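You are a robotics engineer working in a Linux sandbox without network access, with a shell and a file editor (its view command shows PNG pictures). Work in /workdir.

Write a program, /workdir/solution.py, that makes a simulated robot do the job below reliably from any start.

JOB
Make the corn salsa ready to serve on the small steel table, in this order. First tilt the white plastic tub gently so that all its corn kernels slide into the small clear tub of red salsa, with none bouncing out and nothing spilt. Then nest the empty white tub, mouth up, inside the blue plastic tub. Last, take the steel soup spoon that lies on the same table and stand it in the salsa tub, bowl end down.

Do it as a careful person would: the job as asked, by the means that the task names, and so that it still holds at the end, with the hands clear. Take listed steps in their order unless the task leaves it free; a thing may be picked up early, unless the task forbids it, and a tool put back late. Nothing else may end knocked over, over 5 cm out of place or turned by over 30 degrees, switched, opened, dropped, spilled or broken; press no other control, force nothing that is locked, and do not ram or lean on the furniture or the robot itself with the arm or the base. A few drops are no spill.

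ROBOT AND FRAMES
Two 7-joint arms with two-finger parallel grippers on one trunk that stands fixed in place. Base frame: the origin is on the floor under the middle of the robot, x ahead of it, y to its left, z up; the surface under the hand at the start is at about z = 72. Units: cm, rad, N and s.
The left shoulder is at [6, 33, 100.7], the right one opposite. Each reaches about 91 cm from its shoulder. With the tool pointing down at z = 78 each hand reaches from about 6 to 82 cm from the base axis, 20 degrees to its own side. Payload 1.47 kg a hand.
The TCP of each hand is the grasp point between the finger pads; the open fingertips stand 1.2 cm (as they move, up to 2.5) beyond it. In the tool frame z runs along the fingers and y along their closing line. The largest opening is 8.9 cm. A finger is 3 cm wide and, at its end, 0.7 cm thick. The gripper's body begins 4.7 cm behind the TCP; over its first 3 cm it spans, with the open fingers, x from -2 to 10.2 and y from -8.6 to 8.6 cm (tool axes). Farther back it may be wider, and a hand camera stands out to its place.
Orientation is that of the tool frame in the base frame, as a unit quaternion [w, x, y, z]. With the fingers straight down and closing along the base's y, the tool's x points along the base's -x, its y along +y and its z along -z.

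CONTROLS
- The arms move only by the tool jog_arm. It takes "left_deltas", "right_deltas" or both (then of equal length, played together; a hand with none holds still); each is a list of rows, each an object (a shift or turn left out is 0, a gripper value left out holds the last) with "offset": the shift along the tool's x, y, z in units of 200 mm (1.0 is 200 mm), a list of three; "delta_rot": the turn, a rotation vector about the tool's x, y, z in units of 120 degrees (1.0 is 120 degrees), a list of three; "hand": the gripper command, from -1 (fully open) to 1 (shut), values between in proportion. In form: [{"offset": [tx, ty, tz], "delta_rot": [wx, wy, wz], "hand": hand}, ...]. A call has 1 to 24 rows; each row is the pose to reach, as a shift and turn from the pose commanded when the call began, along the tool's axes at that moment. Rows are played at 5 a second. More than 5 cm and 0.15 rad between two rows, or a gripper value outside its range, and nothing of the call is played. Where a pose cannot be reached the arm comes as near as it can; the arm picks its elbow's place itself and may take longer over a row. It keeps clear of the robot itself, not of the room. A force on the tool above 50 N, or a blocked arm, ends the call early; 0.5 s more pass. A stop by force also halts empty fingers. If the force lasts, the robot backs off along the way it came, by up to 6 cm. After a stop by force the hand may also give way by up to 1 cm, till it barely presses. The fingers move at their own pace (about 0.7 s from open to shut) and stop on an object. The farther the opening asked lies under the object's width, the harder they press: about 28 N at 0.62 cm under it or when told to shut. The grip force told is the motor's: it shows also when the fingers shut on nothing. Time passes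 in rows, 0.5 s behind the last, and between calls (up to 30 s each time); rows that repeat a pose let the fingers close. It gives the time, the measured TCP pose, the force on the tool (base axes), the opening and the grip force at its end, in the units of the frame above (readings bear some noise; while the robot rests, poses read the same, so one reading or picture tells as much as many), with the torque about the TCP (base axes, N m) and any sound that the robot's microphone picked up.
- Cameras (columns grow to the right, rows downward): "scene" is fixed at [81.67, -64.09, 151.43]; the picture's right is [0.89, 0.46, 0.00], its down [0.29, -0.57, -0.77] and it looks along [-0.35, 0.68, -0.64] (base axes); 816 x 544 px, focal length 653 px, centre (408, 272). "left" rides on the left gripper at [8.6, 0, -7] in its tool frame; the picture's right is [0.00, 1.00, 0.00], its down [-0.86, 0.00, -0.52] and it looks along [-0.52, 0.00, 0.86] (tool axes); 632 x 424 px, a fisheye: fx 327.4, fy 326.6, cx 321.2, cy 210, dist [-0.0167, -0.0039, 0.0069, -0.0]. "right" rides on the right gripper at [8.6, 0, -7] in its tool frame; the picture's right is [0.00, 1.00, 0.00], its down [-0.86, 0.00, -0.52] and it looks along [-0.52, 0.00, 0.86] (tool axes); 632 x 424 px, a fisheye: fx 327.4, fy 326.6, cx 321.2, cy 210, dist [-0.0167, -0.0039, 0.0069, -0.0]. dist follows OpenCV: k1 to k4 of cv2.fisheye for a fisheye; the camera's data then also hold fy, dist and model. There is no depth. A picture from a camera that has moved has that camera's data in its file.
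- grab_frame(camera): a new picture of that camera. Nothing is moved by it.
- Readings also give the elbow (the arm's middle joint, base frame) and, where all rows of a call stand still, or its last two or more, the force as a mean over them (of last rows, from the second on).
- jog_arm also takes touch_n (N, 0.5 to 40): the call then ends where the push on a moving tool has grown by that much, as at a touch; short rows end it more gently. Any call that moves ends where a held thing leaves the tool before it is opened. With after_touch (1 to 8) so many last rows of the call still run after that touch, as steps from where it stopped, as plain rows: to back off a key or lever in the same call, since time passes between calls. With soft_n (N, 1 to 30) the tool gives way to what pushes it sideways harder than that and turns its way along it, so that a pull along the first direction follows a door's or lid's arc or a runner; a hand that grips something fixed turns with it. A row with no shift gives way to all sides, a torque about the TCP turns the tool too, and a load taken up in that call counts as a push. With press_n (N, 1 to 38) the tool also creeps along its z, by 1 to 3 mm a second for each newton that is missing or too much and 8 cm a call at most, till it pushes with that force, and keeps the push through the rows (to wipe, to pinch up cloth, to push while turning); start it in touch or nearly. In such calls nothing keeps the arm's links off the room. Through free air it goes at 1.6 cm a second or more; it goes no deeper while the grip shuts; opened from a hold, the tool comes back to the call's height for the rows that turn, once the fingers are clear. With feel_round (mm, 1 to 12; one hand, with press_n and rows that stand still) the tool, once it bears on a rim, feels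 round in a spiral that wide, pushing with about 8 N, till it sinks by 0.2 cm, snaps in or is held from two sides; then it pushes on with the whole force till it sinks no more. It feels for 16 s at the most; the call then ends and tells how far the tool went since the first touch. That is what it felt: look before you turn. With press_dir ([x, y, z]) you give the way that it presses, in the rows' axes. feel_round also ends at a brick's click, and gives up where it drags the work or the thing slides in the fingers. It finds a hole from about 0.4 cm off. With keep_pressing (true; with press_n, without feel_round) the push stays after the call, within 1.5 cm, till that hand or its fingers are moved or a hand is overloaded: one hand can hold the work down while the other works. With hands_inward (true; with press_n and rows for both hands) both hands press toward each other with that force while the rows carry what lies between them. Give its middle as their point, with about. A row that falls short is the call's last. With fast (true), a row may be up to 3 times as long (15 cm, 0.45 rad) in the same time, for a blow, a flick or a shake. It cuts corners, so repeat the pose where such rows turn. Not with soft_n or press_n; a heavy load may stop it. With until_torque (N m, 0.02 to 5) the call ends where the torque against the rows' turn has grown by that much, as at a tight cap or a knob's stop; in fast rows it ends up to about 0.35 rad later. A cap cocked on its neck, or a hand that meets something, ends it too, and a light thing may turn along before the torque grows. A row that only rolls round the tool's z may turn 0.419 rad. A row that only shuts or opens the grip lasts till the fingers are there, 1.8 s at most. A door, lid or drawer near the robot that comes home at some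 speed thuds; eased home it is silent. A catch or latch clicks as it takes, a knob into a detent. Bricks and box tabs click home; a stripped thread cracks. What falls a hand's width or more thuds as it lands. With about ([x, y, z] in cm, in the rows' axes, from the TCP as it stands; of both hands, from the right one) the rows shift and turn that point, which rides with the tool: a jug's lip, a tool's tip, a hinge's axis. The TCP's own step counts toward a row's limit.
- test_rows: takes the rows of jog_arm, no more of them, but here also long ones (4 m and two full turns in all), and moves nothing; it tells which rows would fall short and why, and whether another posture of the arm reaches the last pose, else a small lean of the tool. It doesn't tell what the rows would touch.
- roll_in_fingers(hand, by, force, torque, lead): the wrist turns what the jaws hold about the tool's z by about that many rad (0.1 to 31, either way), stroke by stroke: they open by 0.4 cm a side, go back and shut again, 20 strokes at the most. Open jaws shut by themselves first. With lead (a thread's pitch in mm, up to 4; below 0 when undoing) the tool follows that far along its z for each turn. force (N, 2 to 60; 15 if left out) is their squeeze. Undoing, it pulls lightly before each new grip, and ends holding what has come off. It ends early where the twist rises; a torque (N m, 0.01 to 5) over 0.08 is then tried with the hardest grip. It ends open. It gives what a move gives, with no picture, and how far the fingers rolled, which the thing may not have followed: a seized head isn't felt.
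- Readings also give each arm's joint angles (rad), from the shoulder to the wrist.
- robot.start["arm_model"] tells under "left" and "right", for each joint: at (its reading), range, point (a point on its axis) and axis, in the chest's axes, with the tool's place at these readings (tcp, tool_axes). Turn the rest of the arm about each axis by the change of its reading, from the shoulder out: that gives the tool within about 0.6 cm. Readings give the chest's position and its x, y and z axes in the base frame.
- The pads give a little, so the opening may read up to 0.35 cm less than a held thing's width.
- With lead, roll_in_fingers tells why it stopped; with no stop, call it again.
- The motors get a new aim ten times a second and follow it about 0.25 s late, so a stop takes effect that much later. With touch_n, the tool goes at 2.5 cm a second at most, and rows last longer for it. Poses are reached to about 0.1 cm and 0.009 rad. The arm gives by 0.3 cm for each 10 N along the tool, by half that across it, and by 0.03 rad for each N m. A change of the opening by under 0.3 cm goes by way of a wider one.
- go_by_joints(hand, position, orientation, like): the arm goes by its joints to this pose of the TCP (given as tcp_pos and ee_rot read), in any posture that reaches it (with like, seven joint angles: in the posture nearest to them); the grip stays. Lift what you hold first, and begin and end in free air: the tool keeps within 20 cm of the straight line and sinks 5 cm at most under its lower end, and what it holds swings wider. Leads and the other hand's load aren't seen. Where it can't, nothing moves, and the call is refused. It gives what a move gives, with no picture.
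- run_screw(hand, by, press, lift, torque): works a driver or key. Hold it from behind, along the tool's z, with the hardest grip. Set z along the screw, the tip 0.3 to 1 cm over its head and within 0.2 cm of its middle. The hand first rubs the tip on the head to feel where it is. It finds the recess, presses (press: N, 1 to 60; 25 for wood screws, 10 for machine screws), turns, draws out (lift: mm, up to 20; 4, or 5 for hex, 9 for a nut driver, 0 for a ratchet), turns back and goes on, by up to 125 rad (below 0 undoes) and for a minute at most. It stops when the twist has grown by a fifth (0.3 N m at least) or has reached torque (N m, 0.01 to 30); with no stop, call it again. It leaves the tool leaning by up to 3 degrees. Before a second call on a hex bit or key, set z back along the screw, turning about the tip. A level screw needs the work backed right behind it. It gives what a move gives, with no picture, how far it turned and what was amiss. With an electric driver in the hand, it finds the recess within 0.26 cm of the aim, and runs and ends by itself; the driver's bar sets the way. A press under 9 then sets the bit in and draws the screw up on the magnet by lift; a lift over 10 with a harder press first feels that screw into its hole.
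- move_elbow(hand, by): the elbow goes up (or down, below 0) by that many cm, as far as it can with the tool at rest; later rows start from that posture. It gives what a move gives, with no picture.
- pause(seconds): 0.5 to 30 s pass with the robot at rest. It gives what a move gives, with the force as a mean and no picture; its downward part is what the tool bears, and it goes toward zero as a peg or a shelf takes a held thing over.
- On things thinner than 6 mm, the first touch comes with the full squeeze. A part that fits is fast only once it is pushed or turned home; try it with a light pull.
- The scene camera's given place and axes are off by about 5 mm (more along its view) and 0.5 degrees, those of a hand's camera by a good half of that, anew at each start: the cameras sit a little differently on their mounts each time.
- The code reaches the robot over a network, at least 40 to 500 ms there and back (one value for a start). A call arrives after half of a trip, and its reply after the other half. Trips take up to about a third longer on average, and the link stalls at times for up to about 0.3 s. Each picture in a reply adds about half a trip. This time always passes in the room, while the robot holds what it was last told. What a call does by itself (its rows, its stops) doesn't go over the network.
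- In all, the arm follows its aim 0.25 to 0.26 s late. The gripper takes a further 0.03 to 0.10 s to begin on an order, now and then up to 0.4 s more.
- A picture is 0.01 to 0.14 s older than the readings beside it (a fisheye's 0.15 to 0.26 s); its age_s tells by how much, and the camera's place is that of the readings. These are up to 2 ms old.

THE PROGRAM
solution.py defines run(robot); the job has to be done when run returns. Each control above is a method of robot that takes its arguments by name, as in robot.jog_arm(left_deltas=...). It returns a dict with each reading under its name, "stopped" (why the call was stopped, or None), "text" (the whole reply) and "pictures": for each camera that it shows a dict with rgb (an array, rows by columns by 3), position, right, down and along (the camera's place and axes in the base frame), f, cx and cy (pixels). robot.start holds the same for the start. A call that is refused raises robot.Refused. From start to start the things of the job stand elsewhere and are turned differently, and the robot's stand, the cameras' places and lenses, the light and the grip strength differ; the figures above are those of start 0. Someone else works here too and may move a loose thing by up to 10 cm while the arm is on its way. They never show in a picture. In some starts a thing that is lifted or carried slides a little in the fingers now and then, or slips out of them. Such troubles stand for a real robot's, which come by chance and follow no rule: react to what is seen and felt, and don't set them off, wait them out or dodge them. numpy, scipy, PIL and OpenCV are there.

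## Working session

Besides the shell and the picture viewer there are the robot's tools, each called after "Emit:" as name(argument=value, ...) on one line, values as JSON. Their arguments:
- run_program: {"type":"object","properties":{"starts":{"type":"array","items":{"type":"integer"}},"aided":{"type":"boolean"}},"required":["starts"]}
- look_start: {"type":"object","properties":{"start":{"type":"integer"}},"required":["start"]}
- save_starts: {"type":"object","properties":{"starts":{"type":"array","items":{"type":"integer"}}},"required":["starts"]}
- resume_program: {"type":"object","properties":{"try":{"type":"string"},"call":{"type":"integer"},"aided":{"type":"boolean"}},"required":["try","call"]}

Start 0 reads:
clock: 0.0
left_tcp_pos: [36.14, 15.05, 115.36]
left_ee_rot: [0.0, 0.0, 1.0, 0.0]
left_force: [0.4, -0.2, 0.3]
left_ft_torque: [-0.05, 0.01, 0.01]
left_grip_width: 8.89
left_grip_force: 0.1
left_joint angles: [1.194, -0.449, -0.468, 1.878, -0.197, 1.669, -2.395]
left_elbow: [4.92, 41.98, 129.18]
right_tcp_pos: [37.65, -10.71, 118.99]
right_ee_rot: [0.0, 0.0, 1.0, 0.0]
right_force: [-0.1, -0.2, -0.3]
right_ft_torque: [0.0, 0.05, -0.01]
right_grip_width: 8.89
right_grip_force: 0.1
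right_joint angles: [0.805, -0.229, -0.154, 1.632, -0.037, 1.735, -2.494]
right_elbow: [5.59, -34.74, 130.41]
chest position: [0.01, 0.0, 100.69]
chest axes: [[1.0, 0.0004, 0.0], [-0.0004, 1.0, 0.0], [0.0, 0.0, 1.0]]
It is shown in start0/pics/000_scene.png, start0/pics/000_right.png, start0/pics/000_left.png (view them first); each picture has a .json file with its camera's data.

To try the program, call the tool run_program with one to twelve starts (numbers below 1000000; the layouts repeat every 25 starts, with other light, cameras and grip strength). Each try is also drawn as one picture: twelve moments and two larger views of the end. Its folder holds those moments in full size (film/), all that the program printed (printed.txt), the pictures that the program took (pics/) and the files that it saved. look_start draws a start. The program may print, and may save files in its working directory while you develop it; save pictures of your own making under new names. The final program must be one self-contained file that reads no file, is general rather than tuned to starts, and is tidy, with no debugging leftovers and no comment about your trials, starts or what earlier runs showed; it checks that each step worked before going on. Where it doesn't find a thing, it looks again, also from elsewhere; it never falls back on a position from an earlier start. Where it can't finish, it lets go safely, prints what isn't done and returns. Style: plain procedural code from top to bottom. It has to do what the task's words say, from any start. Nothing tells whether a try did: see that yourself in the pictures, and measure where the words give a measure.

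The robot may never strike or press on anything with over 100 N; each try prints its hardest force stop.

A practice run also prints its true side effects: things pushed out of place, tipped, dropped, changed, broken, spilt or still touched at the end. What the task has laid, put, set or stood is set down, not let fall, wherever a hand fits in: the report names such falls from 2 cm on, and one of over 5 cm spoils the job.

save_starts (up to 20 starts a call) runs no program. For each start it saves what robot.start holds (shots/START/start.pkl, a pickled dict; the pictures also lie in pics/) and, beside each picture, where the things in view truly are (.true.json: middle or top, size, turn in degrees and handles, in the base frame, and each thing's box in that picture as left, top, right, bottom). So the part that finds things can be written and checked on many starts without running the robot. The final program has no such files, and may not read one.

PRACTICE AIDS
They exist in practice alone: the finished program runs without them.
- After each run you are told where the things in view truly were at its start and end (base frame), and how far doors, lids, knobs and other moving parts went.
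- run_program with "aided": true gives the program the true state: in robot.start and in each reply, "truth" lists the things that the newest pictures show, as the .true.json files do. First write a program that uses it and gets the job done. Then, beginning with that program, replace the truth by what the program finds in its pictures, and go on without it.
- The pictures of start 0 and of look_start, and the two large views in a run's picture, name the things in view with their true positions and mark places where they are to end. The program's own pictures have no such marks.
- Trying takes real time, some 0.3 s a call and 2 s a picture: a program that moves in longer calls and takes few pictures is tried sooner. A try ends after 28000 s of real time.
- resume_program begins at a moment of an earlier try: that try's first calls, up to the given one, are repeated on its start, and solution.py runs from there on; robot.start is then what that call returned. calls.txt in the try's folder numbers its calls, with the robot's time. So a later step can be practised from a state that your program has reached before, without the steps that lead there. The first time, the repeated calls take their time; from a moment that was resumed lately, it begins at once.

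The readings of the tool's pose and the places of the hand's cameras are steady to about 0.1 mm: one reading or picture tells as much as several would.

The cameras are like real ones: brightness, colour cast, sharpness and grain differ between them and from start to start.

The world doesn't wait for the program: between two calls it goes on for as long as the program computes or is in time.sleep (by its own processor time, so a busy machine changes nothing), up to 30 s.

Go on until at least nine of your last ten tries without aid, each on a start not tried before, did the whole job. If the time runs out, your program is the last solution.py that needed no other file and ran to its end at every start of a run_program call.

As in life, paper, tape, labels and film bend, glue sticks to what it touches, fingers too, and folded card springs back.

```bash
cd /workdir; ls -laR . | head -50; cat start0/pics/*.json; nproc; free -g; python3 -V; pip list 2>/dev/null
```

```text
.:
total 16
drwxr-xr-x  4 agent agent 4096 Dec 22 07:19 .
drwxr-xr-x 22 root  root  4096 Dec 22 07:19 ..
drwxr-xr-x  2 agent agent 4096 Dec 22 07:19 pics
drwxr-xr-x  3 agent agent 4096 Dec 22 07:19 start0

./pics:
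total 8
drwxr-xr-x 2 agent agent 4096 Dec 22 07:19 .
drwxr-xr-x 4 agent agent 4096 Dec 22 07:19 ..

./start0:
total 12
drwxr-xr-x 3 agent agent 4096 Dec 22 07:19 .
drwxr-xr-x 4 agent agent 4096 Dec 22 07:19 ..
drwxr-xr-x 2 agent agent 4096 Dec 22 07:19 pics

./start0/pics:
total 1396
drwxr-xr-x 2 agent agent   4096 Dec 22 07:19 .
drwxr-xr-x 3 agent agent   4096 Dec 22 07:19 ..
-rw-r--r-- 1 agent agent    266 Jan  1  1970 000_left.json
-rw-r--r-- 1 agent agent 379565 Jan  1  1970 000_left.png
-rw-r--r-- 1 agent agent    270 Jan  1  1970 000_right.json
-rw-r--r-- 1 agent agent 350184 Jan  1  1970 000_right.png
-rw-r--r-- 1 agent agent    192 Jan  1  1970 000_scene.json
-rw-r--r-- 1 agent agent 672528 Jan  1  1970 000_scene.png
{"position": [27.45, 14.94, 122.29], "right": [-0.0013, 1.0, 0.0003], "down": [0.8552, 0.001, 0.5182], "along": [0.5182, 0.001, -0.8552], "f": 327.4, "cx": 321.2, "cy": 210.0, "fy": 326.6, "dist": [-0.0167, -0.0039, 0.0069, -0.0], "model": "fisheye", "age_s": 0.243}{"position": [29.04, -10.75, 126.03], "right": [-0.0015, 1.0, -0.0003], "down": [0.8548, 0.0015, 0.5191], "along": [0.5191, 0.0005, -0.8548], "f": 327.4, "cx": 321.2, "cy": 210.0, "fy": 326.6, "dist": [-0.0167, -0.0039, 0.0069, -0.0], "model": "fisheye", "age_s": 0.223}{"position": [81.67, -64.09, 151.43], "right": [0.89, 0.4559, 0.0], "down": [0.2935, -0.573, -0.7652], "along": [-0.3489, 0.681, -0.6438], "f": 653.2, "cx": 408.0, "cy": 272.0, "age_s": 0.028}2
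               total        used        free      shared  buff/cache   available
Mem:               3           0           3           0           0           3
Swap:              0           0           0
Python 3.13.15
```

View /workdir/start0/pics/000_scene.png

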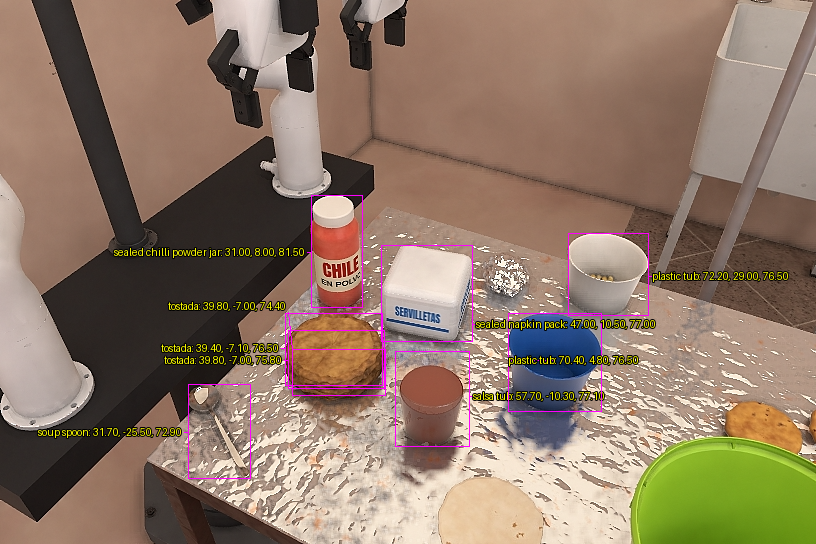

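View /workdir/start0/pics/000_right.png

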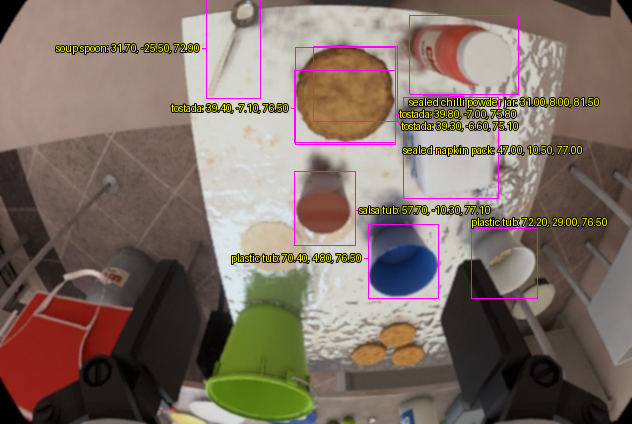

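View /workdir/start0/pics/000_left.png

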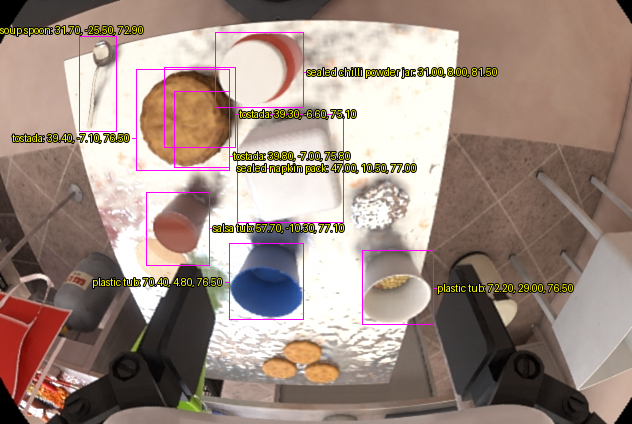

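Emit:
save_starts(starts=[0,1,2,3,4,5,6,7,8,9,10,11,12,13,14])

```text
shots/0: start.pkl, pics/000_scene.true.json, pics/000_right.true.json, pics/000_left.true.json
shots/1: start.pkl, pics/000_scene.true.json, pics/000_right.true.json, pics/000_left.true.json
shots/2: start.pkl, pics/000_scene.true.json, pics/000_right.true.json, pics/000_left.true.json
shots/3: start.pkl, pics/000_scene.true.json, pics/000_right.true.json, pics/000_left.true.json
shots/4: start.pkl, pics/000_scene.true.json, pics/000_right.true.json, pics/000_left.true.json
shots/5: start.pkl, pics/000_scene.true.json, pics/000_right.true.json, pics/000_left.true.json
shots/6: start.pkl, pics/000_scene.true.json, pics/000_right.true.json, pics/000_left.true.json
shots/7: start.pkl, pics/000_scene.true.json, pics/000_right.true.json, pics/000_left.true.json
shots/8: start.pkl, pics/000_scene.true.json, pics/000_right.true.json, pics/000_left.true.json
shots/9: start.pkl, pics/000_scene.true.json, pics/000_right.true.json, pics/000_left.true.json
shots/10: start.pkl, pics/000_scene.true.json, pics/000_right.true.json, pics/000_left.true.json
shots/11: start.pkl, pics/000_scene.true.json, pics/000_right.true.json, pics/000_left.true.json
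shots/12: start.pkl, pics/000_scene.true.json, pics/000_right.true.json, pics/000_left.true.json
shots/13: start.pkl, pics/000_scene.true.json, pics/000_right.true.json, pics/000_left.true.json
shots/14: start.pkl, pics/000_scene.true.json, pics/000_right.true.json, pics/000_left.true.json
```

```bash
cd /workdir; ls shots shots/0 shots/0/pics; cat shots/0/pics/000_scene.true.json; echo; python3 -c "
import pickle
s=pickle.load(open('shots/0/start.pkl','rb'))
for k,v in s.items():
    if k=='pictures':
        for c,p in v.items(): print(c,{a:(b if a!='rgb' else b.shape) for a,b in p.items()})
    else: print(k,repr(v))
"; python3 -c "
import numpy, scipy, cv2, PIL; print(numpy.__version__, scipy.__version__, cv2.__version__, PIL.__version__)
import importlib
for m in ['matplotlib','sklearn','torch','skimage','numba','mujoco']:
    try: importlib.import_module(m); print(m,'ok')
    except Exception as e: print(m,'no')
"; which gcc g++
```

```text
shots:
0
1
10
11
12
13
14
2
3
4
5
6
7
8
9

shots/0:
pics
start.pkl

shots/0/pics:
000_left.json
000_left.png
000_left.true.json
000_right.json
000_right.png
000_right.true.json
000_scene.json
000_scene.png
000_scene.true.json
{"time_s": 0.0, "things": [{"name": "plastic tub", "centre": [72.2, 29.0, 76.5], "size": [13.4, 13.1, 9.0], "yaw": -90.0, "tilt": 0, "foot_top_z": [72.0, 81.0], "box": [568, 233, 648, 315]}, {"name": "salsa tub", "centre": [57.7, -10.3, 77.1], "size": [10.0, 9.8, 10.2], "yaw": 175.0, "tilt": 0, "foot_top_z": [72.0, 82.2], "box": [395, 351, 469, 446]}, {"name": "plastic tub", "centre": [70.4, 4.8, 76.5], "size": [13.4, 13.1, 9.0], "yaw": 15.0, "tilt": 0, "foot_top_z": [72.0, 81.0], "box": [508, 313, 601, 411]}, {"name": "soup spoon", "centre": [31.7, -25.5, 72.9], "size": [17.7, 4.5, 1.8], "yaw": 152.0, "tilt":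 0, "foot_top_z": [72.0, 73.8], "handles": [[33.9, -26.7, 72.9]], "box": [188, 384, 250, 478]}, {"name": "sealed chilli powder jar", "centre": [31.0, 8.0, 81.5], "size": [8.0, 8.0, 19.0], "yaw": 90.0, "tilt": 0, "foot_top_z": [72.0, 91.0], "box": [311, 195, 362, 307]}, {"name": "sealed napkin pack", "centre": [47.0, 10.5, 77.0], "size": [13.0, 13.0, 10.0], "yaw": 102.0, "tilt": 0, "foot_top_z": [72.0, 82.0], "box": [381, 245, 472, 341]}, {"name": "tostada", "centre": [39.4, -7.1, 76.5], "size": [14.9, 15.0, 0.7], "yaw": 30.0, "tilt": 0, "foot_top_z": [76.1, 76.9], "box": [285, 313, 382, 385]}, {"name": "tostada", "centre": [39.8, -7.0, 75.8], "size": [14.9, 15.0, 0.7], "yaw": -20.0, "tilt": 0, "foot_top_z": [75.5, 76.2], "box": [288, 330, 384, 388]}, {"name": "tostada", "centre": [39.3, -6.6, 75.1], "size": [14.9, 15.1, 0.7], "yaw": -70.0, "tilt": 0, "foot_top_z": [74.8, 75.5]}, {"name": "tostada", "centre": [39.8, -7.0, 74.4], "size": [15.2, 15.0, 0.7], "yaw": -120.0, "tilt": 0, "foot_top_z": [74.1, 74.8], "box": [292, 349, 385, 395]}]}
stopped None
text 'clock: 0.0\nleft_tcp_pos: [36.14, 15.05, 115.36]\nleft_ee_rot: [0.0, 0.0, 1.0, 0.0]\nleft_force: [0.4, -0.2, 0.3]\nleft_ft_torque: [-0.05, 0.01, 0.01]\nleft_grip_width: 8.89\nleft_grip_force: 0.1\nleft_joint angles: [1.194, -0.449, -0.468, 1.878, -0.197, 1.669, -2.395]\nleft_elbow: [4.92, 41.98, 129.18]\nright_tcp_pos: [37.65, -10.71, 118.99]\nright_ee_rot: [0.0, 0.0, 1.0, 0.0]\nright_force: [-0.1, -0.2, -0.3]\nright_ft_torque: [0.0, 0.05, -0.01]\nright_grip_width: 8.89\nright_grip_force: 0.1\nright_joint angles: [0.805, -0.229, -0.154, 1.632, -0.037, 1.735, -2.494]\nright_elbow: [5.59, -34.74, 130.41]\nchest position: [0.01, 0.0, 100.69]\nchest axes: [[1.0, 0.0004, 0.0], [-0.0004, 1.0, 0.0], [0.0, 0.0, 1.0]]'
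clock 0.0
left_tcp_pos [36.14, 15.05, 115.36]
left_ee_rot [0.0, 0.0, 1.0, 0.0]
left_force [0.4, -0.2, 0.3]
left_ft_torque [-0.05, 0.01, 0.01]
left_grip_width 8.89
left_grip_force 0.1
left_joint angles [1.194, -0.449, -0.468, 1.878, -0.197, 1.669, -2.395]
left_elbow [4.92, 41.98, 129.18]
right_tcp_pos [37.65, -10.71, 118.99]
right_ee_rot [0.0, 0.0, 1.0, 0.0]
right_force [-0.1, -0.2, -0.3]
right_ft_torque [0.0, 0.05, -0.01]
right_grip_width 8.89
right_grip_force 0.1
right_joint angles [0.805, -0.229, -0.154, 1.632, -0.037, 1.735, -2.494]
right_elbow [5.59, -34.74, 130.41]
chest position [0.01, 0.0, 100.69]
chest axes [[1.0, 0.0004, 0.0], [-0.0004, 1.0, 0.0], [0.0, 0.0, 1.0]]
scene {'position': array([ 81.67, -64.09, 151.43]), 'right': array([0.89  , 0.4559, 0.    ]), 'down': array([ 0.2935, -0.573 , -0.7652]), 'along': array([-0.3489,  0.681 , -0.6438]), 'f': 653.2, 'cx': 408.0, 'cy': 272.0, 'age_s': 0.028, 'rgb': (544, 816, 3)}
right {'position': array([ 29.04, -10.75, 126.03]), 'right': array([-1.5e-03,  1.0e+00, -3.0e-04]), 'down': array([0.8548, 0.0015, 0.5191]), 'along': array([ 5.191e-01,  5.000e-04, -8.548e-01]), 'f': 327.4, 'cx': 321.2, 'cy': 210.0, 'fy': 326.6, 'dist': array([-0.0167, -0.0039,  0.0069, -0.    ]), 'model': 'fisheye', 'age_s': 0.223, 'rgb': (424, 632, 3)}
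left {'position': array([ 27.45,  14.94, 122.29]), 'right': array([-1.3e-03,  1.0e+00,  3.0e-04]), 'down': array([0.8552, 0.001 , 0.5182]), 'along': array([ 0.5182,  0.001 , -0.8552]), 'f': 327.4, 'cx': 321.2, 'cy': 210.0, 'fy': 326.6, 'dist': array([-0.0167, -0.0039,  0.0069, -0.    ]), 'model': 'fisheye', 'age_s': 0.243, 'rgb': (424, 632, 3)}
arm_model {'left': {'at': [1.19328, -0.44855, -0.4674, 1.87728, -0.19757, 1.66819, -2.39424], 'range': [[-3.05433, 3.05433], [-2.02458, 2.05949], [-3.05433, 3.05433], [-0.05236, 3.15905], [-3.05433, 3.05433], [-1.65806, 3.10669], [-3.05433, 3.05433]], 'point': [[6.0, 33.0, 0.0], [6.0, 33.0, 0.0], [1.32, 44.81, 26.4], [5.07, 41.76, 28.43], [30.57, 20.22, 39.33], [30.57, 20.22, 39.33], [36.15, 15.05, 29.63]], 'axis': [[0.0, 0.0, -1.0], [0.9296, 0.3686, 0.0], [0.1599, -0.4031, -0.9011], [0.6802, 0.7065, -0.1954], [-0.7302, 0.6762, -0.0973], [0.6794, 0.7337, 0.0], [0.0, 0.0001, 1.0]], 'slides': [False, False, False, False, False, False, False], 'tcp': [36.15, 15.05, 14.65], 'tool_axes': [[-1.0, -0.0003, 0.0], [-0.0003, 1.0, -0.0001], [0.0, -0.0001, -1.0]]}, 'right': {'at': [0.8039, -0.22794, -0.15429, 1.63118, -0.03613, 1.73538, -2.49442], 'range': [[-3.05433, 3.05433], [-2.02458, 2.05949], [-3.05433, 3.05433], [-0.05236, 3.15905], [-3.05433, 3.05433], [-1.65806, 3.10669], [-3.05433, 3.05433]], 'point': [[6.0, -33.0, 0.0], [6.0, -33.0, 0.0], [1.41, -37.77, 28.54], [5.49, -34.69, 29.71], [31.59, -15.29, 42.97], [31.59, -15.29, 42.97], [37.66, -10.71, 33.27]], 'axis': [[0.0, 0.0, 1.0], [-0.7201, 0.6939, 0.0], [-0.1568, -0.1627, 0.9741], [-0.6076, 0.7935, 0.0347], [0.7867, 0.5952, 0.164], [-0.6032, 0.7976, -0.0009], [0.0007, -0.0006, -1.0]], 'slides': [False, False, False, False, False, False, False], 'tcp': [37.67, -10.72, 18.29], 'tool_axes':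 [[-1.0, -0.0004, -0.0007], [-0.0004, 1.0, -0.0006], [0.0007, -0.0006, -1.0]]}}
2.3.5 1.16.1 4.12.0 12.3.0
matplotlib no
sklearn no
torch no
skimage no
numba no
mujoco okwhich: no gcc in (/usr/local/sbin:/usr/local/bin:/usr/sbin:/usr/bin:/sbin:/bin)
which: no g++ in (/usr/local/sbin:/usr/local/bin:/usr/sbin:/usr/bin:/sbin:/bin)
```

```bash
cd /workdir; cat > /tmp/ls.py <<'E'
import json,pickle,glob,sys
from PIL import Image
ids=sorted(int(p.split('/')[1]) for p in glob.glob('shots/*/start.pkl'))
for i in ids:
    s=pickle.load(open(f'shots/{i}/start.pkl','rb'))
    th={}
    for c in ['scene','left','right']:
        for t in json.load(open(f'shots/{i}/pics/000_{c}.true.json'))['things']:
            th[(t['name'],tuple(t['centre']))]=t
    print(i,s['left_tcp_pos'],s['right_tcp_pos'],s['chest position'],s['pictures']['scene']['position'],s['pictures']['scene']['f'])
    seen=False
    for k,t in sorted(th.items()):
        if t['name']=='tostada':
            if seen: continue
            seen=True
        print('    ',t['name'],t['centre'],t['size'],t['yaw'],t['foot_top_z'],t.get('handles',''))
for k in range(0,len(ids),6):
    im=Image.new('RGB',(816*2,544*3))
    for j,i in enumerate(ids[k:k+6]):
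        im.paste(Image.open(f'shots/{i}/pics/000_scene.png'),(816*(j%2),544*(j//2)))
    im.save(f'/tmp/m{k//6}.png')
E
python3 /tmp/ls.py
```

```text
0 [36.14, 15.05, 115.36] [37.65, -10.71, 118.99] [0.01, 0.0, 100.69] [ 81.67 -64.09 151.43] 653.2
     plastic tub [70.4, 4.8, 76.5] [13.4, 13.1, 9.0] 15.0 [72.0, 81.0] 
     plastic tub [72.2, 29.0, 76.5] [13.4, 13.1, 9.0] -90.0 [72.0, 81.0] 
     salsa tub [57.7, -10.3, 77.1] [10.0, 9.8, 10.2] 175.0 [72.0, 82.2] 
     sealed chilli powder jar [31.0, 8.0, 81.5] [8.0, 8.0, 19.0] 90.0 [72.0, 91.0] 
     sealed napkin pack [47.0, 10.5, 77.0] [13.0, 13.0, 10.0] 102.0 [72.0, 82.0] 
     soup spoon [31.7, -25.5, 72.9] [17.7, 4.5, 1.8] 152.0 [72.0, 73.8] [[33.9, -26.7, 72.9]]
     tostada [39.3, -6.6, 75.1] [14.9, 15.1, 0.7] -70.0 [74.8, 75.5] 
1 [36.57, 14.02, 119.25] [35.82, -15.85, 114.8] [-0.01, -0.0, 100.71] [ 27.29 -87.63 176.43] 747.3
     plastic tub [75.7, 25.8, 76.5] [13.4, 13.1, 9.0] -175.0 [72.0, 81.0] 
     plastic tub [75.8, 5.5, 76.5] [13.4, 13.1, 9.0] -150.0 [72.0, 81.0] 
     salsa tub [57.7, -0.8, 77.1] [10.0, 9.8, 10.2] -164.0 [72.0, 82.2] 
     sealed chilli powder jar [26.0, 8.0, 81.5] [8.0, 8.0, 19.0] 90.0 [72.0, 91.0] 
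     sealed napkin pack [42.0, 10.5, 77.0] [13.0, 13.0, 10.0] 102.0 [72.0, 82.0] 
     soup spoon [48.7, -27.6, 72.9] [17.7, 4.5, 1.8] -51.0 [72.0, 73.8] [[47.1, -25.7, 72.9]]
     tostada [34.1, -6.9, 72.3] [14.7, 14.9, 0.7] 90.0 [72.0, 72.7] 
2 [35.45, 60.11, 116.76] [36.48, -14.29, 118.28] [-0.01, 0.01, 100.71] [ 68.81 -75.1  151.48] 677.2
     plastic tub [68.0, 10.8, 76.5] [13.4, 13.1, 9.0] -119.0 [72.0, 81.0] 
     plastic tub [90.5, 26.0, 76.5] [13.4, 13.1, 9.0] -179.0 [72.0, 81.0] 
     salsa tub [52.5, -20.6, 77.1] [10.0, 9.8, 10.2] -176.0 [72.0, 82.2] 
     sealed chilli powder jar [26.0, 8.0, 81.5] [8.0, 8.0, 19.0] 90.0 [72.0, 91.0] 
     soup spoon [31.3, -26.3, 72.9] [17.7, 4.5, 1.8] 39.0 [72.0, 73.8] [[29.4, -27.9, 72.9]]
     tostada [34.3, -6.6, 75.1] [14.9, 15.1, 0.7] -70.0 [74.8, 75.5] 
3 [32.5, 21.82, 114.21] [37.99, -9.5, 115.96] [-0.01, 0.03, 100.7] [ 86.87  67.85 158.5 ] 557.0
     plastic tub [77.0, 12.0, 76.5] [13.4, 13.1, 9.0] 90.0 [72.0, 81.0] 
     plastic tub [82.6, 29.8, 76.5] [13.4, 13.1, 9.0] 130.0 [72.0, 81.0] 
     salsa tub [69.6, -2.0, 77.1] [10.0, 9.8, 10.2] 3.0 [72.0, 82.2] 
     sealed chilli powder jar [31.0, 13.0, 81.5] [8.0, 8.0, 19.0] 90.0 [72.0, 91.0] 
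     sealed napkin pack [47.0, 15.5, 77.0] [13.0, 13.0, 10.0] 102.0 [72.0, 82.0] 
     soup spoon [43.7, -22.0, 72.9] [17.7, 4.5, 1.8] 146.0 [72.0, 73.8] [[45.8, -23.4, 72.9]]
     tostada [39.1, -1.9, 72.3] [14.7, 14.9, 0.7] 90.0 [72.0, 72.7] 
4 [36.35, 14.58, 120.1] [36.65, -13.86, 114.89] [-0.01, -0.01, 100.7] [ 72.17  59.92 163.46] 560.6
     plastic tub [75.5, 2.9, 76.5] [13.4, 13.1, 9.0] -104.0 [72.0, 81.0] 
     plastic tub [75.6, 26.8, 76.5] [13.4, 13.1, 9.0] -137.0 [72.0, 81.0] 
     salsa tub [52.5, -6.6, 77.1] [10.0, 9.8, 10.2] 90.0 [72.0, 82.2] 
     sealed chilli powder jar [26.0, 8.0, 81.5] [8.0, 8.0, 19.0] 90.0 [72.0, 91.0] 
     sealed napkin pack [42.0, 10.5, 77.0] [13.0, 13.0, 10.0] 102.0 [72.0, 82.0] 
     soup spoon [44.8, -22.2, 72.9] [17.7, 4.5, 1.8] -3.0 [72.0, 73.8] [[42.3, -22.1, 72.9]]
     tostada [34.1, -6.9, 72.3] [14.7, 14.9, 0.7] 90.0 [72.0, 72.7] 
5 [38.51, 56.38, 110.21] [32.47, -21.86, 118.53] [-0.0, -0.01, 100.7] [111.3  -34.61 169.19] 601.0
     plastic tub [75.1, -1.3, 76.5] [13.4, 13.1, 9.0] 42.0 [72.0, 81.0] 
     plastic tub [75.1, 18.1, 76.5] [13.4, 13.1, 9.0] 20.0 [72.0, 81.0] 
     salsa tub [52.9, -23.1, 77.1] [10.0, 9.8, 10.2] -80.0 [72.0, 82.2] 
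     soup spoon [31.9, -34.6, 72.9] [17.7, 4.5, 1.8] -14.0 [72.0, 73.8] [[29.5, -34.0, 72.9]]
     tostada [34.3, -11.6, 75.1] [14.9, 15.1, 0.7] -70.0 [74.8, 75.5] 
6 [33.07, 62.5, 114.38] [35.85, -15.75, 111.31] [0.0, 0.0, 100.7] [ 86.02  98.84 146.81] 742.2
     plastic tub [73.9, 28.2, 76.5] [13.4, 13.1, 9.0] 17.0 [72.0, 81.0] 
     plastic tub [79.7, 10.0, 76.5] [13.4, 13.1, 9.0] 93.0 [72.0, 81.0] 
     salsa tub [55.6, -6.8, 77.1] [10.0, 9.8, 10.2] -52.0 [72.0, 82.2] 
     sealed chilli powder jar [26.0, 8.0, 81.5] [8.0, 8.0, 19.0] 90.0 [72.0, 91.0] 
     sealed napkin pack [42.0, 10.5, 77.0] [13.0, 13.0, 10.0] 102.0 [72.0, 82.0] 
     soup spoon [45.3, -23.2, 72.9] [17.7, 4.5, 1.8] 179.0 [72.0, 73.8] [[47.8, -23.2, 72.9]]
     tostada [34.1, -6.9, 72.3] [14.7, 14.9, 0.7] 90.0 [72.0, 72.7] 
7 [35.65, 16.21, 113.84] [37.03, -12.68, 116.75] [0.01, -0.0, 100.7] [115.38 -39.8  170.53] 723.2
     foil ball [56.0, 19.9, 74.3] [11.0, 8.4, 4.5] 120.0 [72.0, 76.5] 
     plastic tub [81.2, 5.7, 76.5] [13.4, 13.1, 9.0] 13.0 [72.0, 81.0] 
     plastic tub [91.4, 24.2, 76.5] [13.4, 13.1, 9.0] 30.0 [72.0, 81.0] 
     salsa tub [61.2, -3.1, 77.1] [10.0, 9.8, 10.2] 0.0 [72.0, 82.2] 
     sealed chilli powder jar [31.0, 3.0, 81.5] [8.0, 8.0, 19.0] 90.0 [72.0, 91.0] 
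     sealed napkin pack [47.0, 5.5, 77.0] [13.0, 13.0, 10.0] 102.0 [72.0, 82.0] 
     soup spoon [33.3, -30.4, 72.9] [17.7, 4.5, 1.8] -149.0 [72.0, 73.8] [[35.4, -29.1, 72.9]]
     tostada [39.1, -11.9, 72.3] [14.7, 14.9, 0.7] 90.0 [72.0, 72.7] 
8 [35.46, 60.12, 115.29] [40.88, -21.71, 109.42] [-0.0, 0.01, 100.72] [ 66.04 -61.08 156.14] 640.9
     plastic tub [74.2, 4.6, 76.5] [13.4, 13.1, 9.0] -47.0 [72.0, 81.0] 
     plastic tub [80.8, 24.3, 76.5] [13.4, 13.1, 9.0] -98.0 [72.0, 81.0] 
     salsa tub [53.1, -15.2, 77.1] [10.0, 9.8, 10.2] 91.0 [72.0, 82.2] 
     sealed chilli powder jar [26.0, 8.0, 81.5] [8.0, 8.0, 19.0] 90.0 [72.0, 91.0] 
     soup spoon [46.7, -25.1, 72.9] [17.7, 4.5, 1.8] -4.0 [72.0, 73.8] [[44.2, -24.9, 72.9]]
     tostada [34.1, -6.9, 72.3] [14.7, 14.9, 0.7] 90.0 [72.0, 72.7] 
9 [45.08, 66.73, 107.3] [36.62, -13.86, 117.71] [-0.0, 0.03, 100.71] [118.6   73.43 159.98] 686.6
     plastic tub [73.6, -3.4, 76.5] [13.4, 13.1, 9.0] -12.0 [72.0, 81.0] 
     plastic tub [85.1, 21.1, 76.5] [13.4, 13.1, 9.0] 76.0 [72.0, 81.0] 
     salsa tub [55.4, -12.7, 77.1] [10.0, 9.8, 10.2] -164.0 [72.0, 82.2] 
     sealed chilli powder jar [26.0, 3.0, 81.5] [8.0, 8.0, 19.0] 90.0 [72.0, 91.0] 
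     soup spoon [48.3, -28.6, 72.9] [17.7, 4.5, 1.8] -179.0 [72.0, 73.8] [[50.8, -28.5, 72.9]]
     tostada [34.2, -12.1, 73.7] [15.2, 14.9, 0.7] -170.0 [73.4, 74.1] 
10 [36.1, 59.4, 110.97] [35.93, -15.56, 119.56] [-0.0, 0.0, 100.7] [ 39.06 -62.18 161.91] 546.5
     plastic tub [70.4, -0.5, 76.5] [13.4, 13.1, 9.0] -49.0 [72.0, 81.0] 
     plastic tub [76.2, 25.1, 76.5] [13.4, 13.1, 9.0] -12.0 [72.0, 81.0] 
     salsa tub [53.8, -14.8, 77.1] [10.0, 9.8, 10.2] 179.0 [72.0, 82.2] 
     sealed chilli powder jar [26.0, 3.0, 81.5] [8.0, 8.0, 19.0] 90.0 [72.0, 91.0] 
     soup spoon [39.8, -30.7, 72.9] [17.7, 4.5, 1.8] -19.0 [72.0, 73.8] [[37.5, -29.9, 72.9]]
     tostada [34.3, -11.6, 75.1] [14.9, 15.1, 0.7] -70.0 [74.8, 75.5] 
11 [34.23, 61.39, 117.65] [35.79, -15.91, 111.85] [-0.0, -0.01, 100.7] [ 69.41  94.86 158.17] 708.3
     plastic tub [70.7, 3.0, 76.5] [13.4, 13.1, 9.0] 156.0 [72.0, 81.0] 
     plastic tub [80.9, 26.7, 76.5] [13.4, 13.1, 9.0] -44.0 [72.0, 81.0] 
     salsa tub [52.5, -6.6, 77.1] [10.0, 9.8, 10.2] 90.0 [72.0, 82.2] 
     sealed chilli powder jar [26.0, 8.0, 81.5] [8.0, 8.0, 19.0] 90.0 [72.0, 91.0] 
     sealed napkin pack [42.0, 10.5, 77.0] [13.0, 13.0, 10.0] 102.0 [72.0, 82.0] 
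     soup spoon [38.9, -28.0, 72.9] [17.7, 4.5, 1.8] -19.0 [72.0, 73.8] [[36.6, -27.2, 72.9]]
     tostada [34.1, -6.9, 72.3] [14.7, 14.9, 0.7] 90.0 [72.0, 72.7] 
12 [32.75, 62.8, 111.6] [36.23, -14.82, 110.76] [-0.01, 0.01, 100.7] [102.92  93.86 193.24] 747.3
     plastic tub [70.9, 8.4, 76.5] [13.4, 13.1, 9.0] -174.0 [72.0, 81.0] 
     plastic tub [72.4, 33.0, 76.5] [13.4, 13.1, 9.0] 19.0 [72.0, 81.0] 
     salsa tub [52.5, -8.5, 77.1] [10.0, 9.8, 10.2] -81.0 [72.0, 82.2] 
     sealed chilli powder jar [26.0, 13.0, 81.5] [8.0, 8.0, 19.0] 90.0 [72.0, 91.0] 
     soup spoon [46.5, -25.7, 72.9] [17.7, 4.5, 1.8] 169.0 [72.0, 73.8] [[48.9, -26.1, 72.9]]
     tostada [34.1, -1.9, 72.3] [14.7, 14.9, 0.7] 90.0 [72.0, 72.7] 
13 [41.19, 21.09, 110.82] [35.48, -16.49, 118.65] [0.01, -0.0, 100.7] [ 76.13 -68.64 157.92] 617.7
     foil ball [56.0, 20.0, 74.3] [11.0, 8.4, 4.5] 120.0 [72.0, 76.5] 
     plastic tub [74.5, 3.1, 76.5] [13.4, 13.1, 9.0] 170.0 [72.0, 81.0] 
     plastic tub [77.0, 24.7, 76.5] [13.4, 13.1, 9.0] 95.0 [72.0, 81.0] 
     salsa tub [67.5, -12.9, 77.1] [10.0, 9.8, 10.2] -179.0 [72.0, 82.2] 
     sealed chilli powder jar [31.0, 3.0, 81.5] [8.0, 8.0, 19.0] 90.0 [72.0, 91.0] 
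     sealed napkin pack [47.0, 5.5, 77.0] [13.0, 13.0, 10.0] 102.0 [72.0, 82.0] 
     soup spoon [37.9, -32.5, 72.9] [17.7, 4.5, 1.8] 162.0 [72.0, 73.8] [[40.3, -33.2, 72.9]]
     tostada [39.3, -11.6, 75.1] [14.9, 15.1, 0.7] -70.0 [74.8, 75.5] 
14 [34.83, 17.9, 119.49] [37.51, -11.24, 112.8] [-0.0, -0.01, 100.7] [ 66.66 -74.79 147.91] 602.7
     plastic tub [71.6, 1.9, 76.5] [13.4, 13.1, 9.0] -100.0 [72.0, 81.0] 
     plastic tub [76.9, 22.5, 76.5] [13.4, 13.1, 9.0] 94.0 [72.0, 81.0] 
     salsa tub [53.2, -4.8, 77.1] [10.0, 9.8, 10.2] 85.0 [72.0, 82.2] 
     sealed chilli powder jar [26.0, 8.0, 81.5] [8.0, 8.0, 19.0] 90.0 [72.0, 91.0] 
     sealed napkin pack [42.0, 10.5, 77.0] [13.0, 13.0, 10.0] 102.0 [72.0, 82.0] 
     soup spoon [34.0, -26.7, 72.9] [17.7, 4.5, 1.8] 179.0 [72.0, 73.8] [[36.5, -26.7, 72.9]]
     tostada [34.1, -6.9, 72.3] [14.7, 14.9, 0.7] 90.0 [72.0, 72.7] 
```

View /tmp/m0.png

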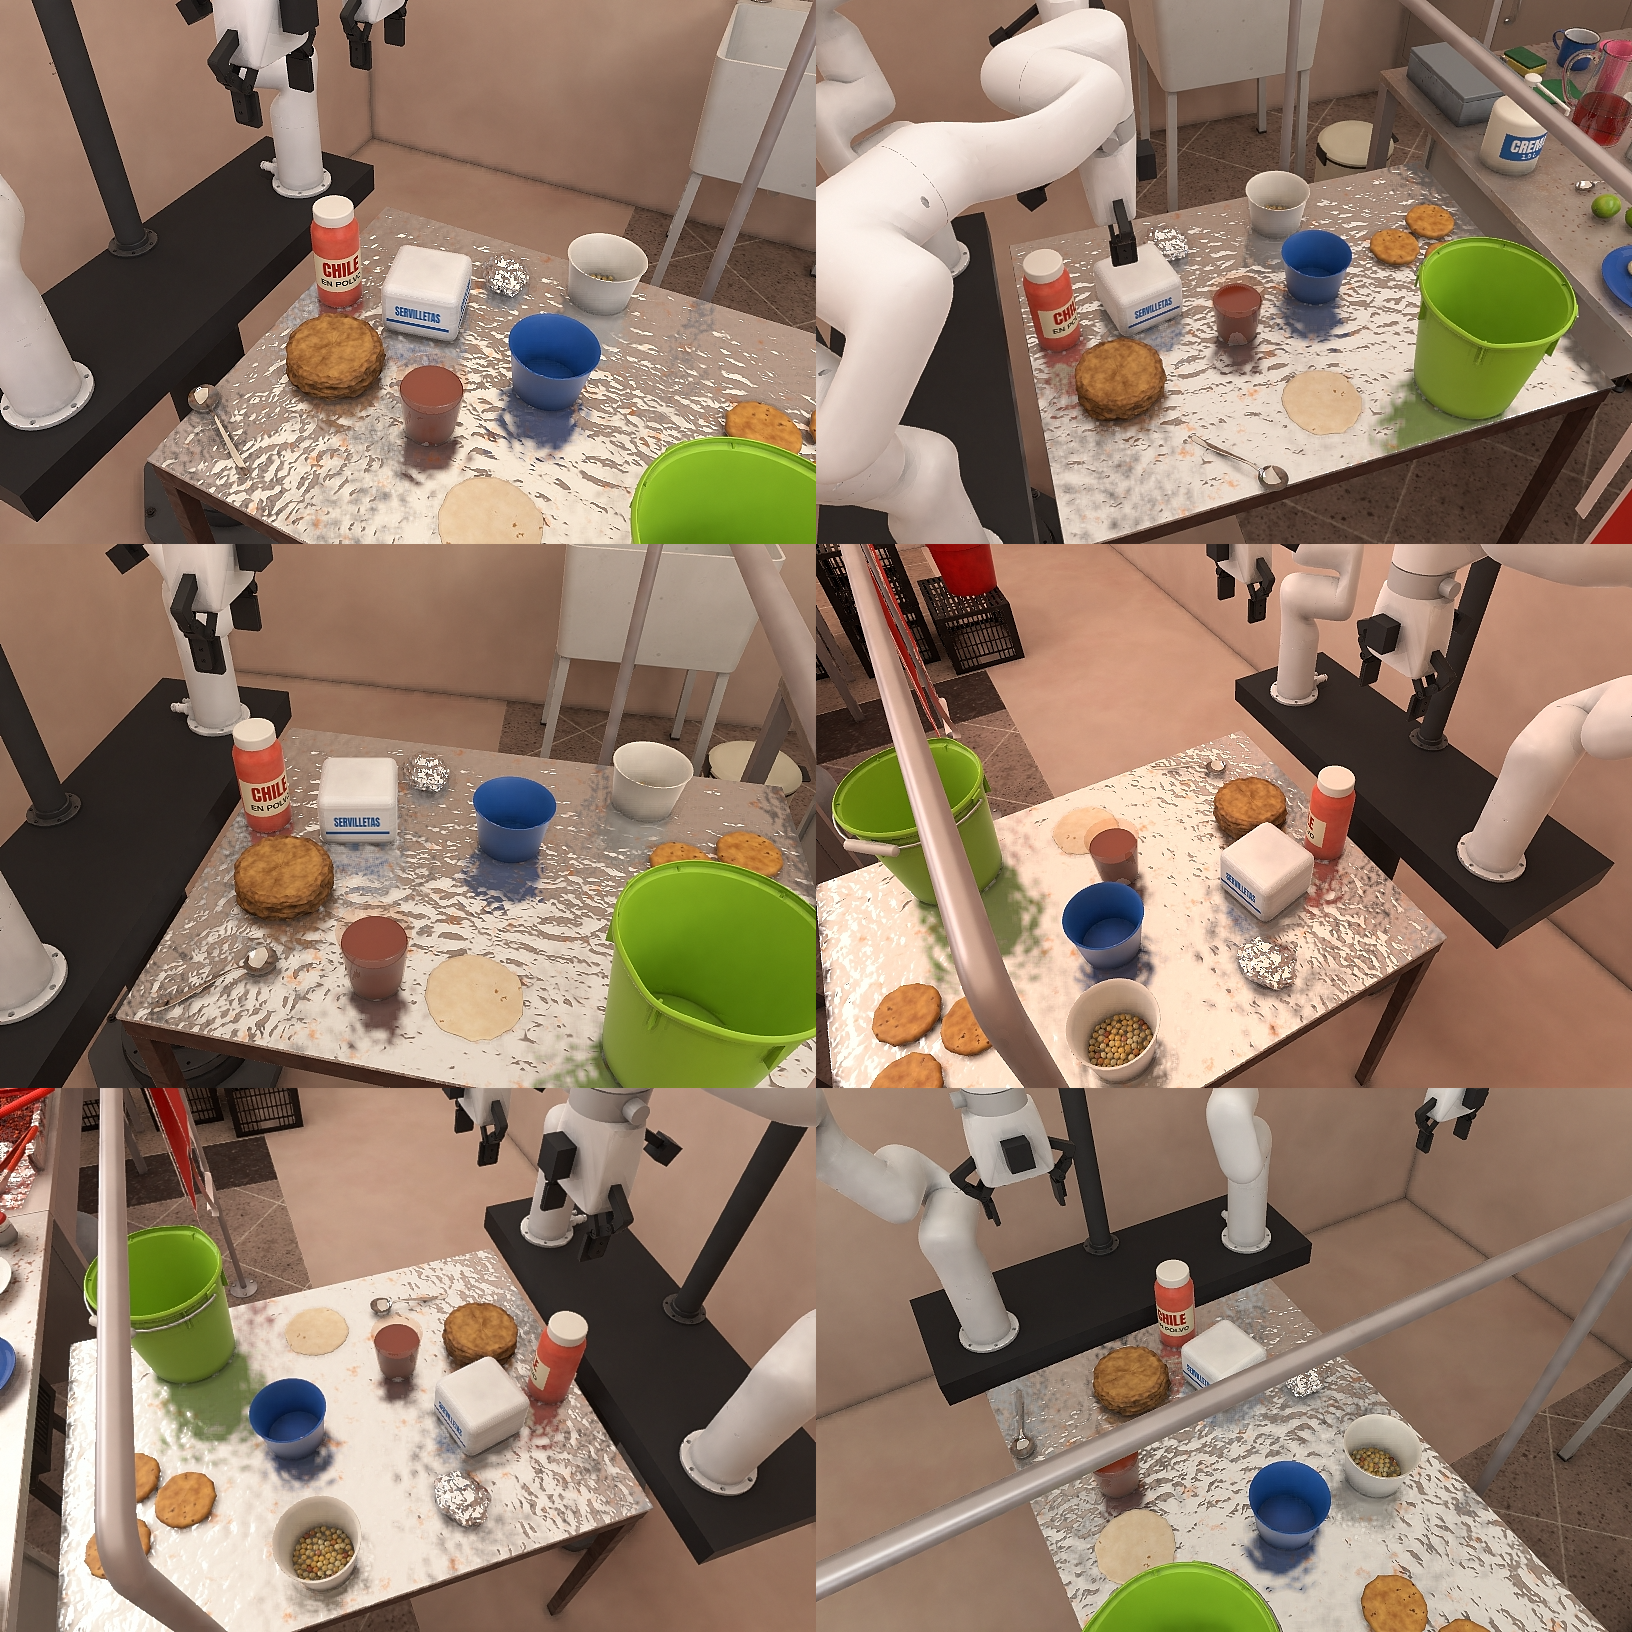

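View /tmp/m1.png

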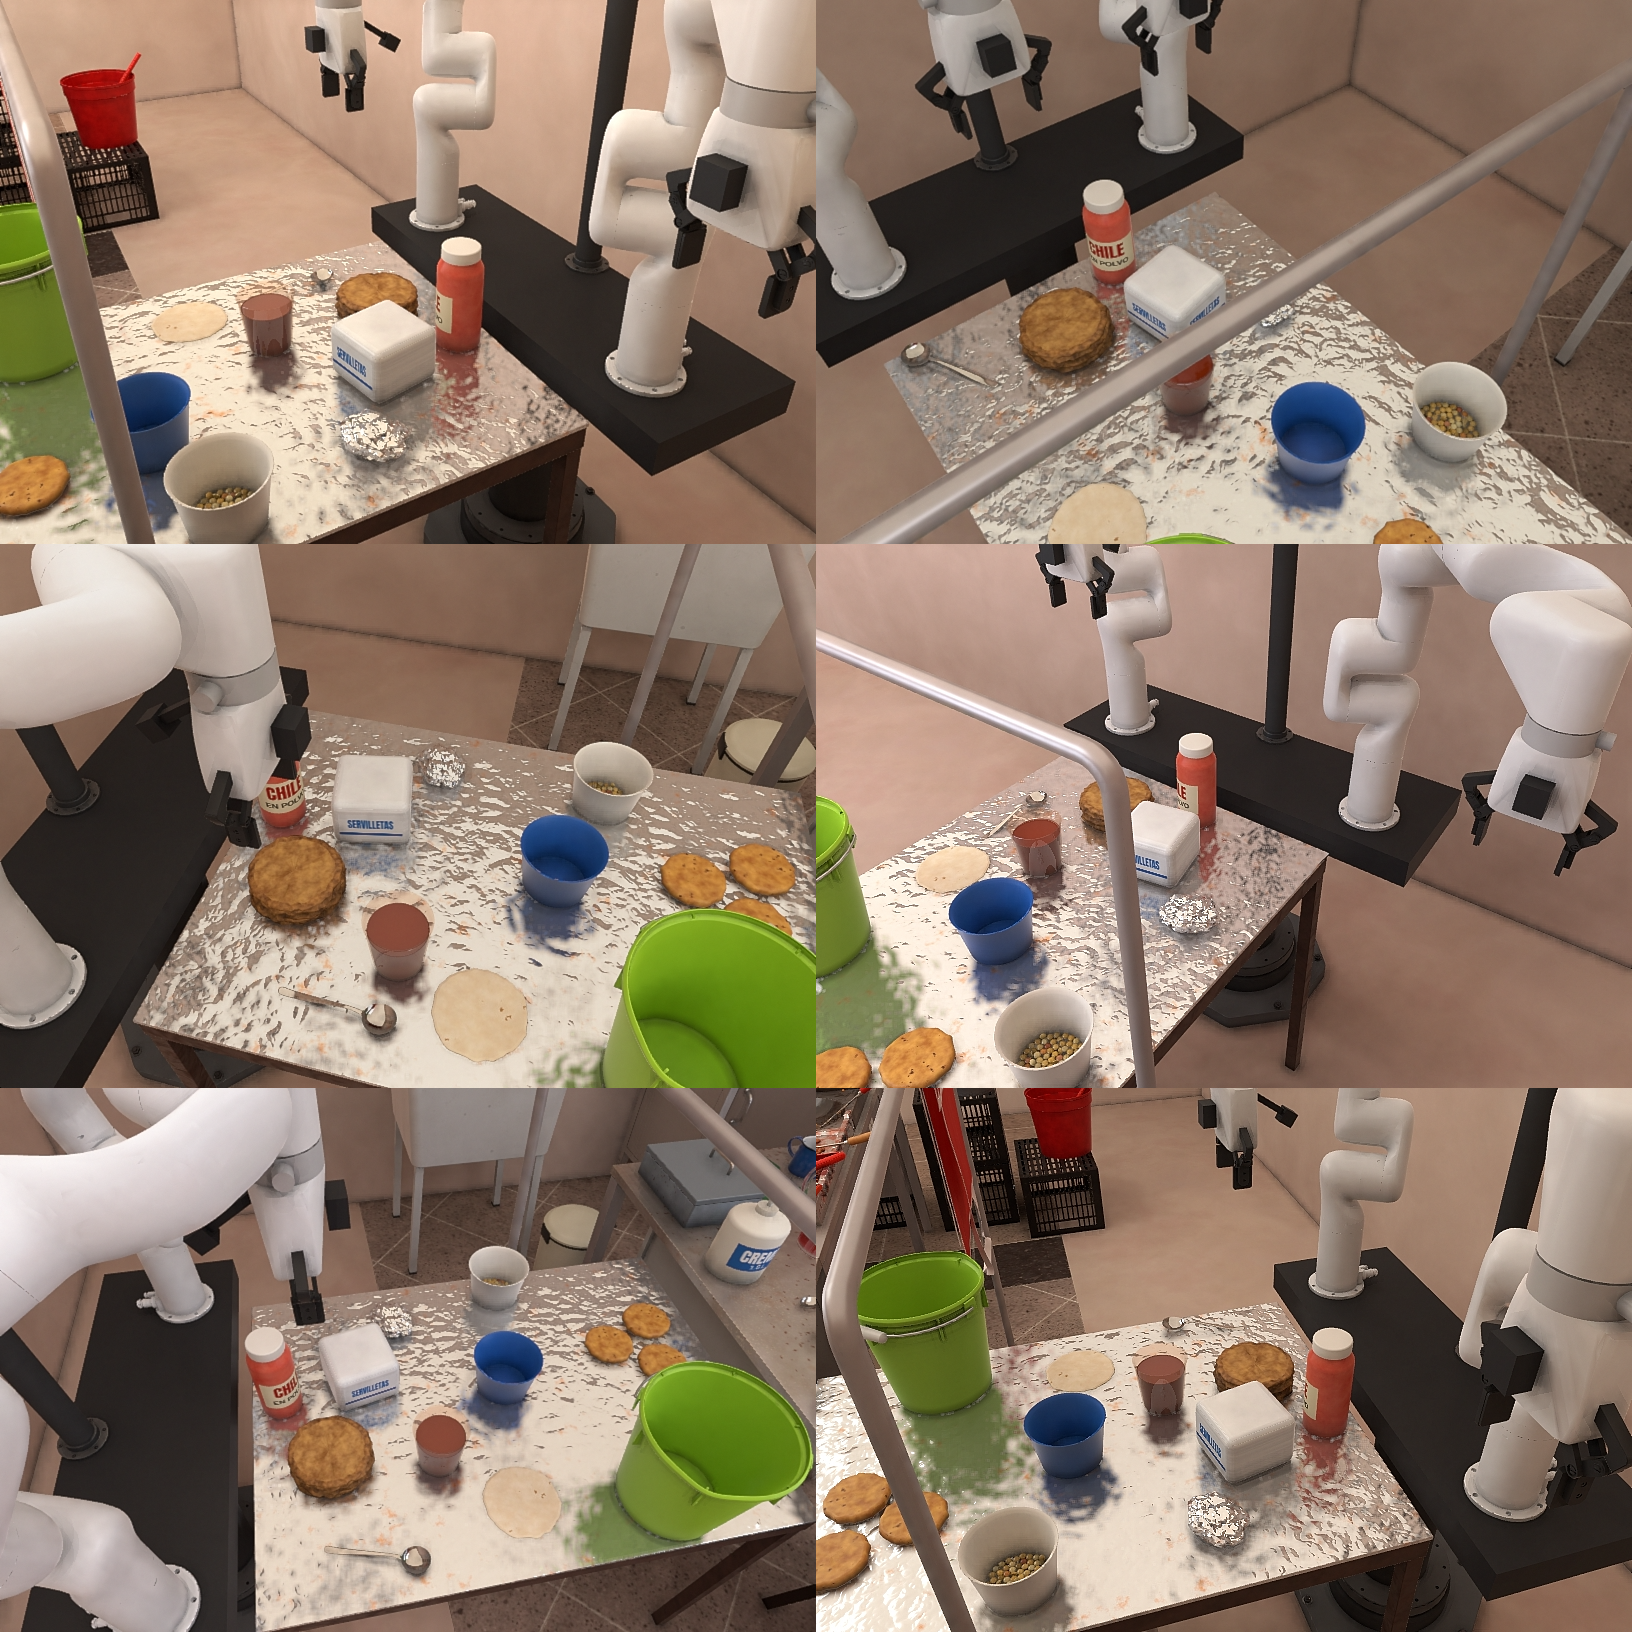

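```bash
cd /workdir; python3 - <<'E'
from PIL import Image
im=Image.new('RGB',(632*3,424*4))
for j,i in enumerate([1,2,3,5,7,9]):
    for k,c in enumerate(['left','right']):
        n=j*2+k
        im.paste(Image.open(f'shots/{i}/pics/000_{c}.png'),(632*(n%3),424*(n//3)))
im.save('/tmp/h.png')
E
```

```text
(no output)
```

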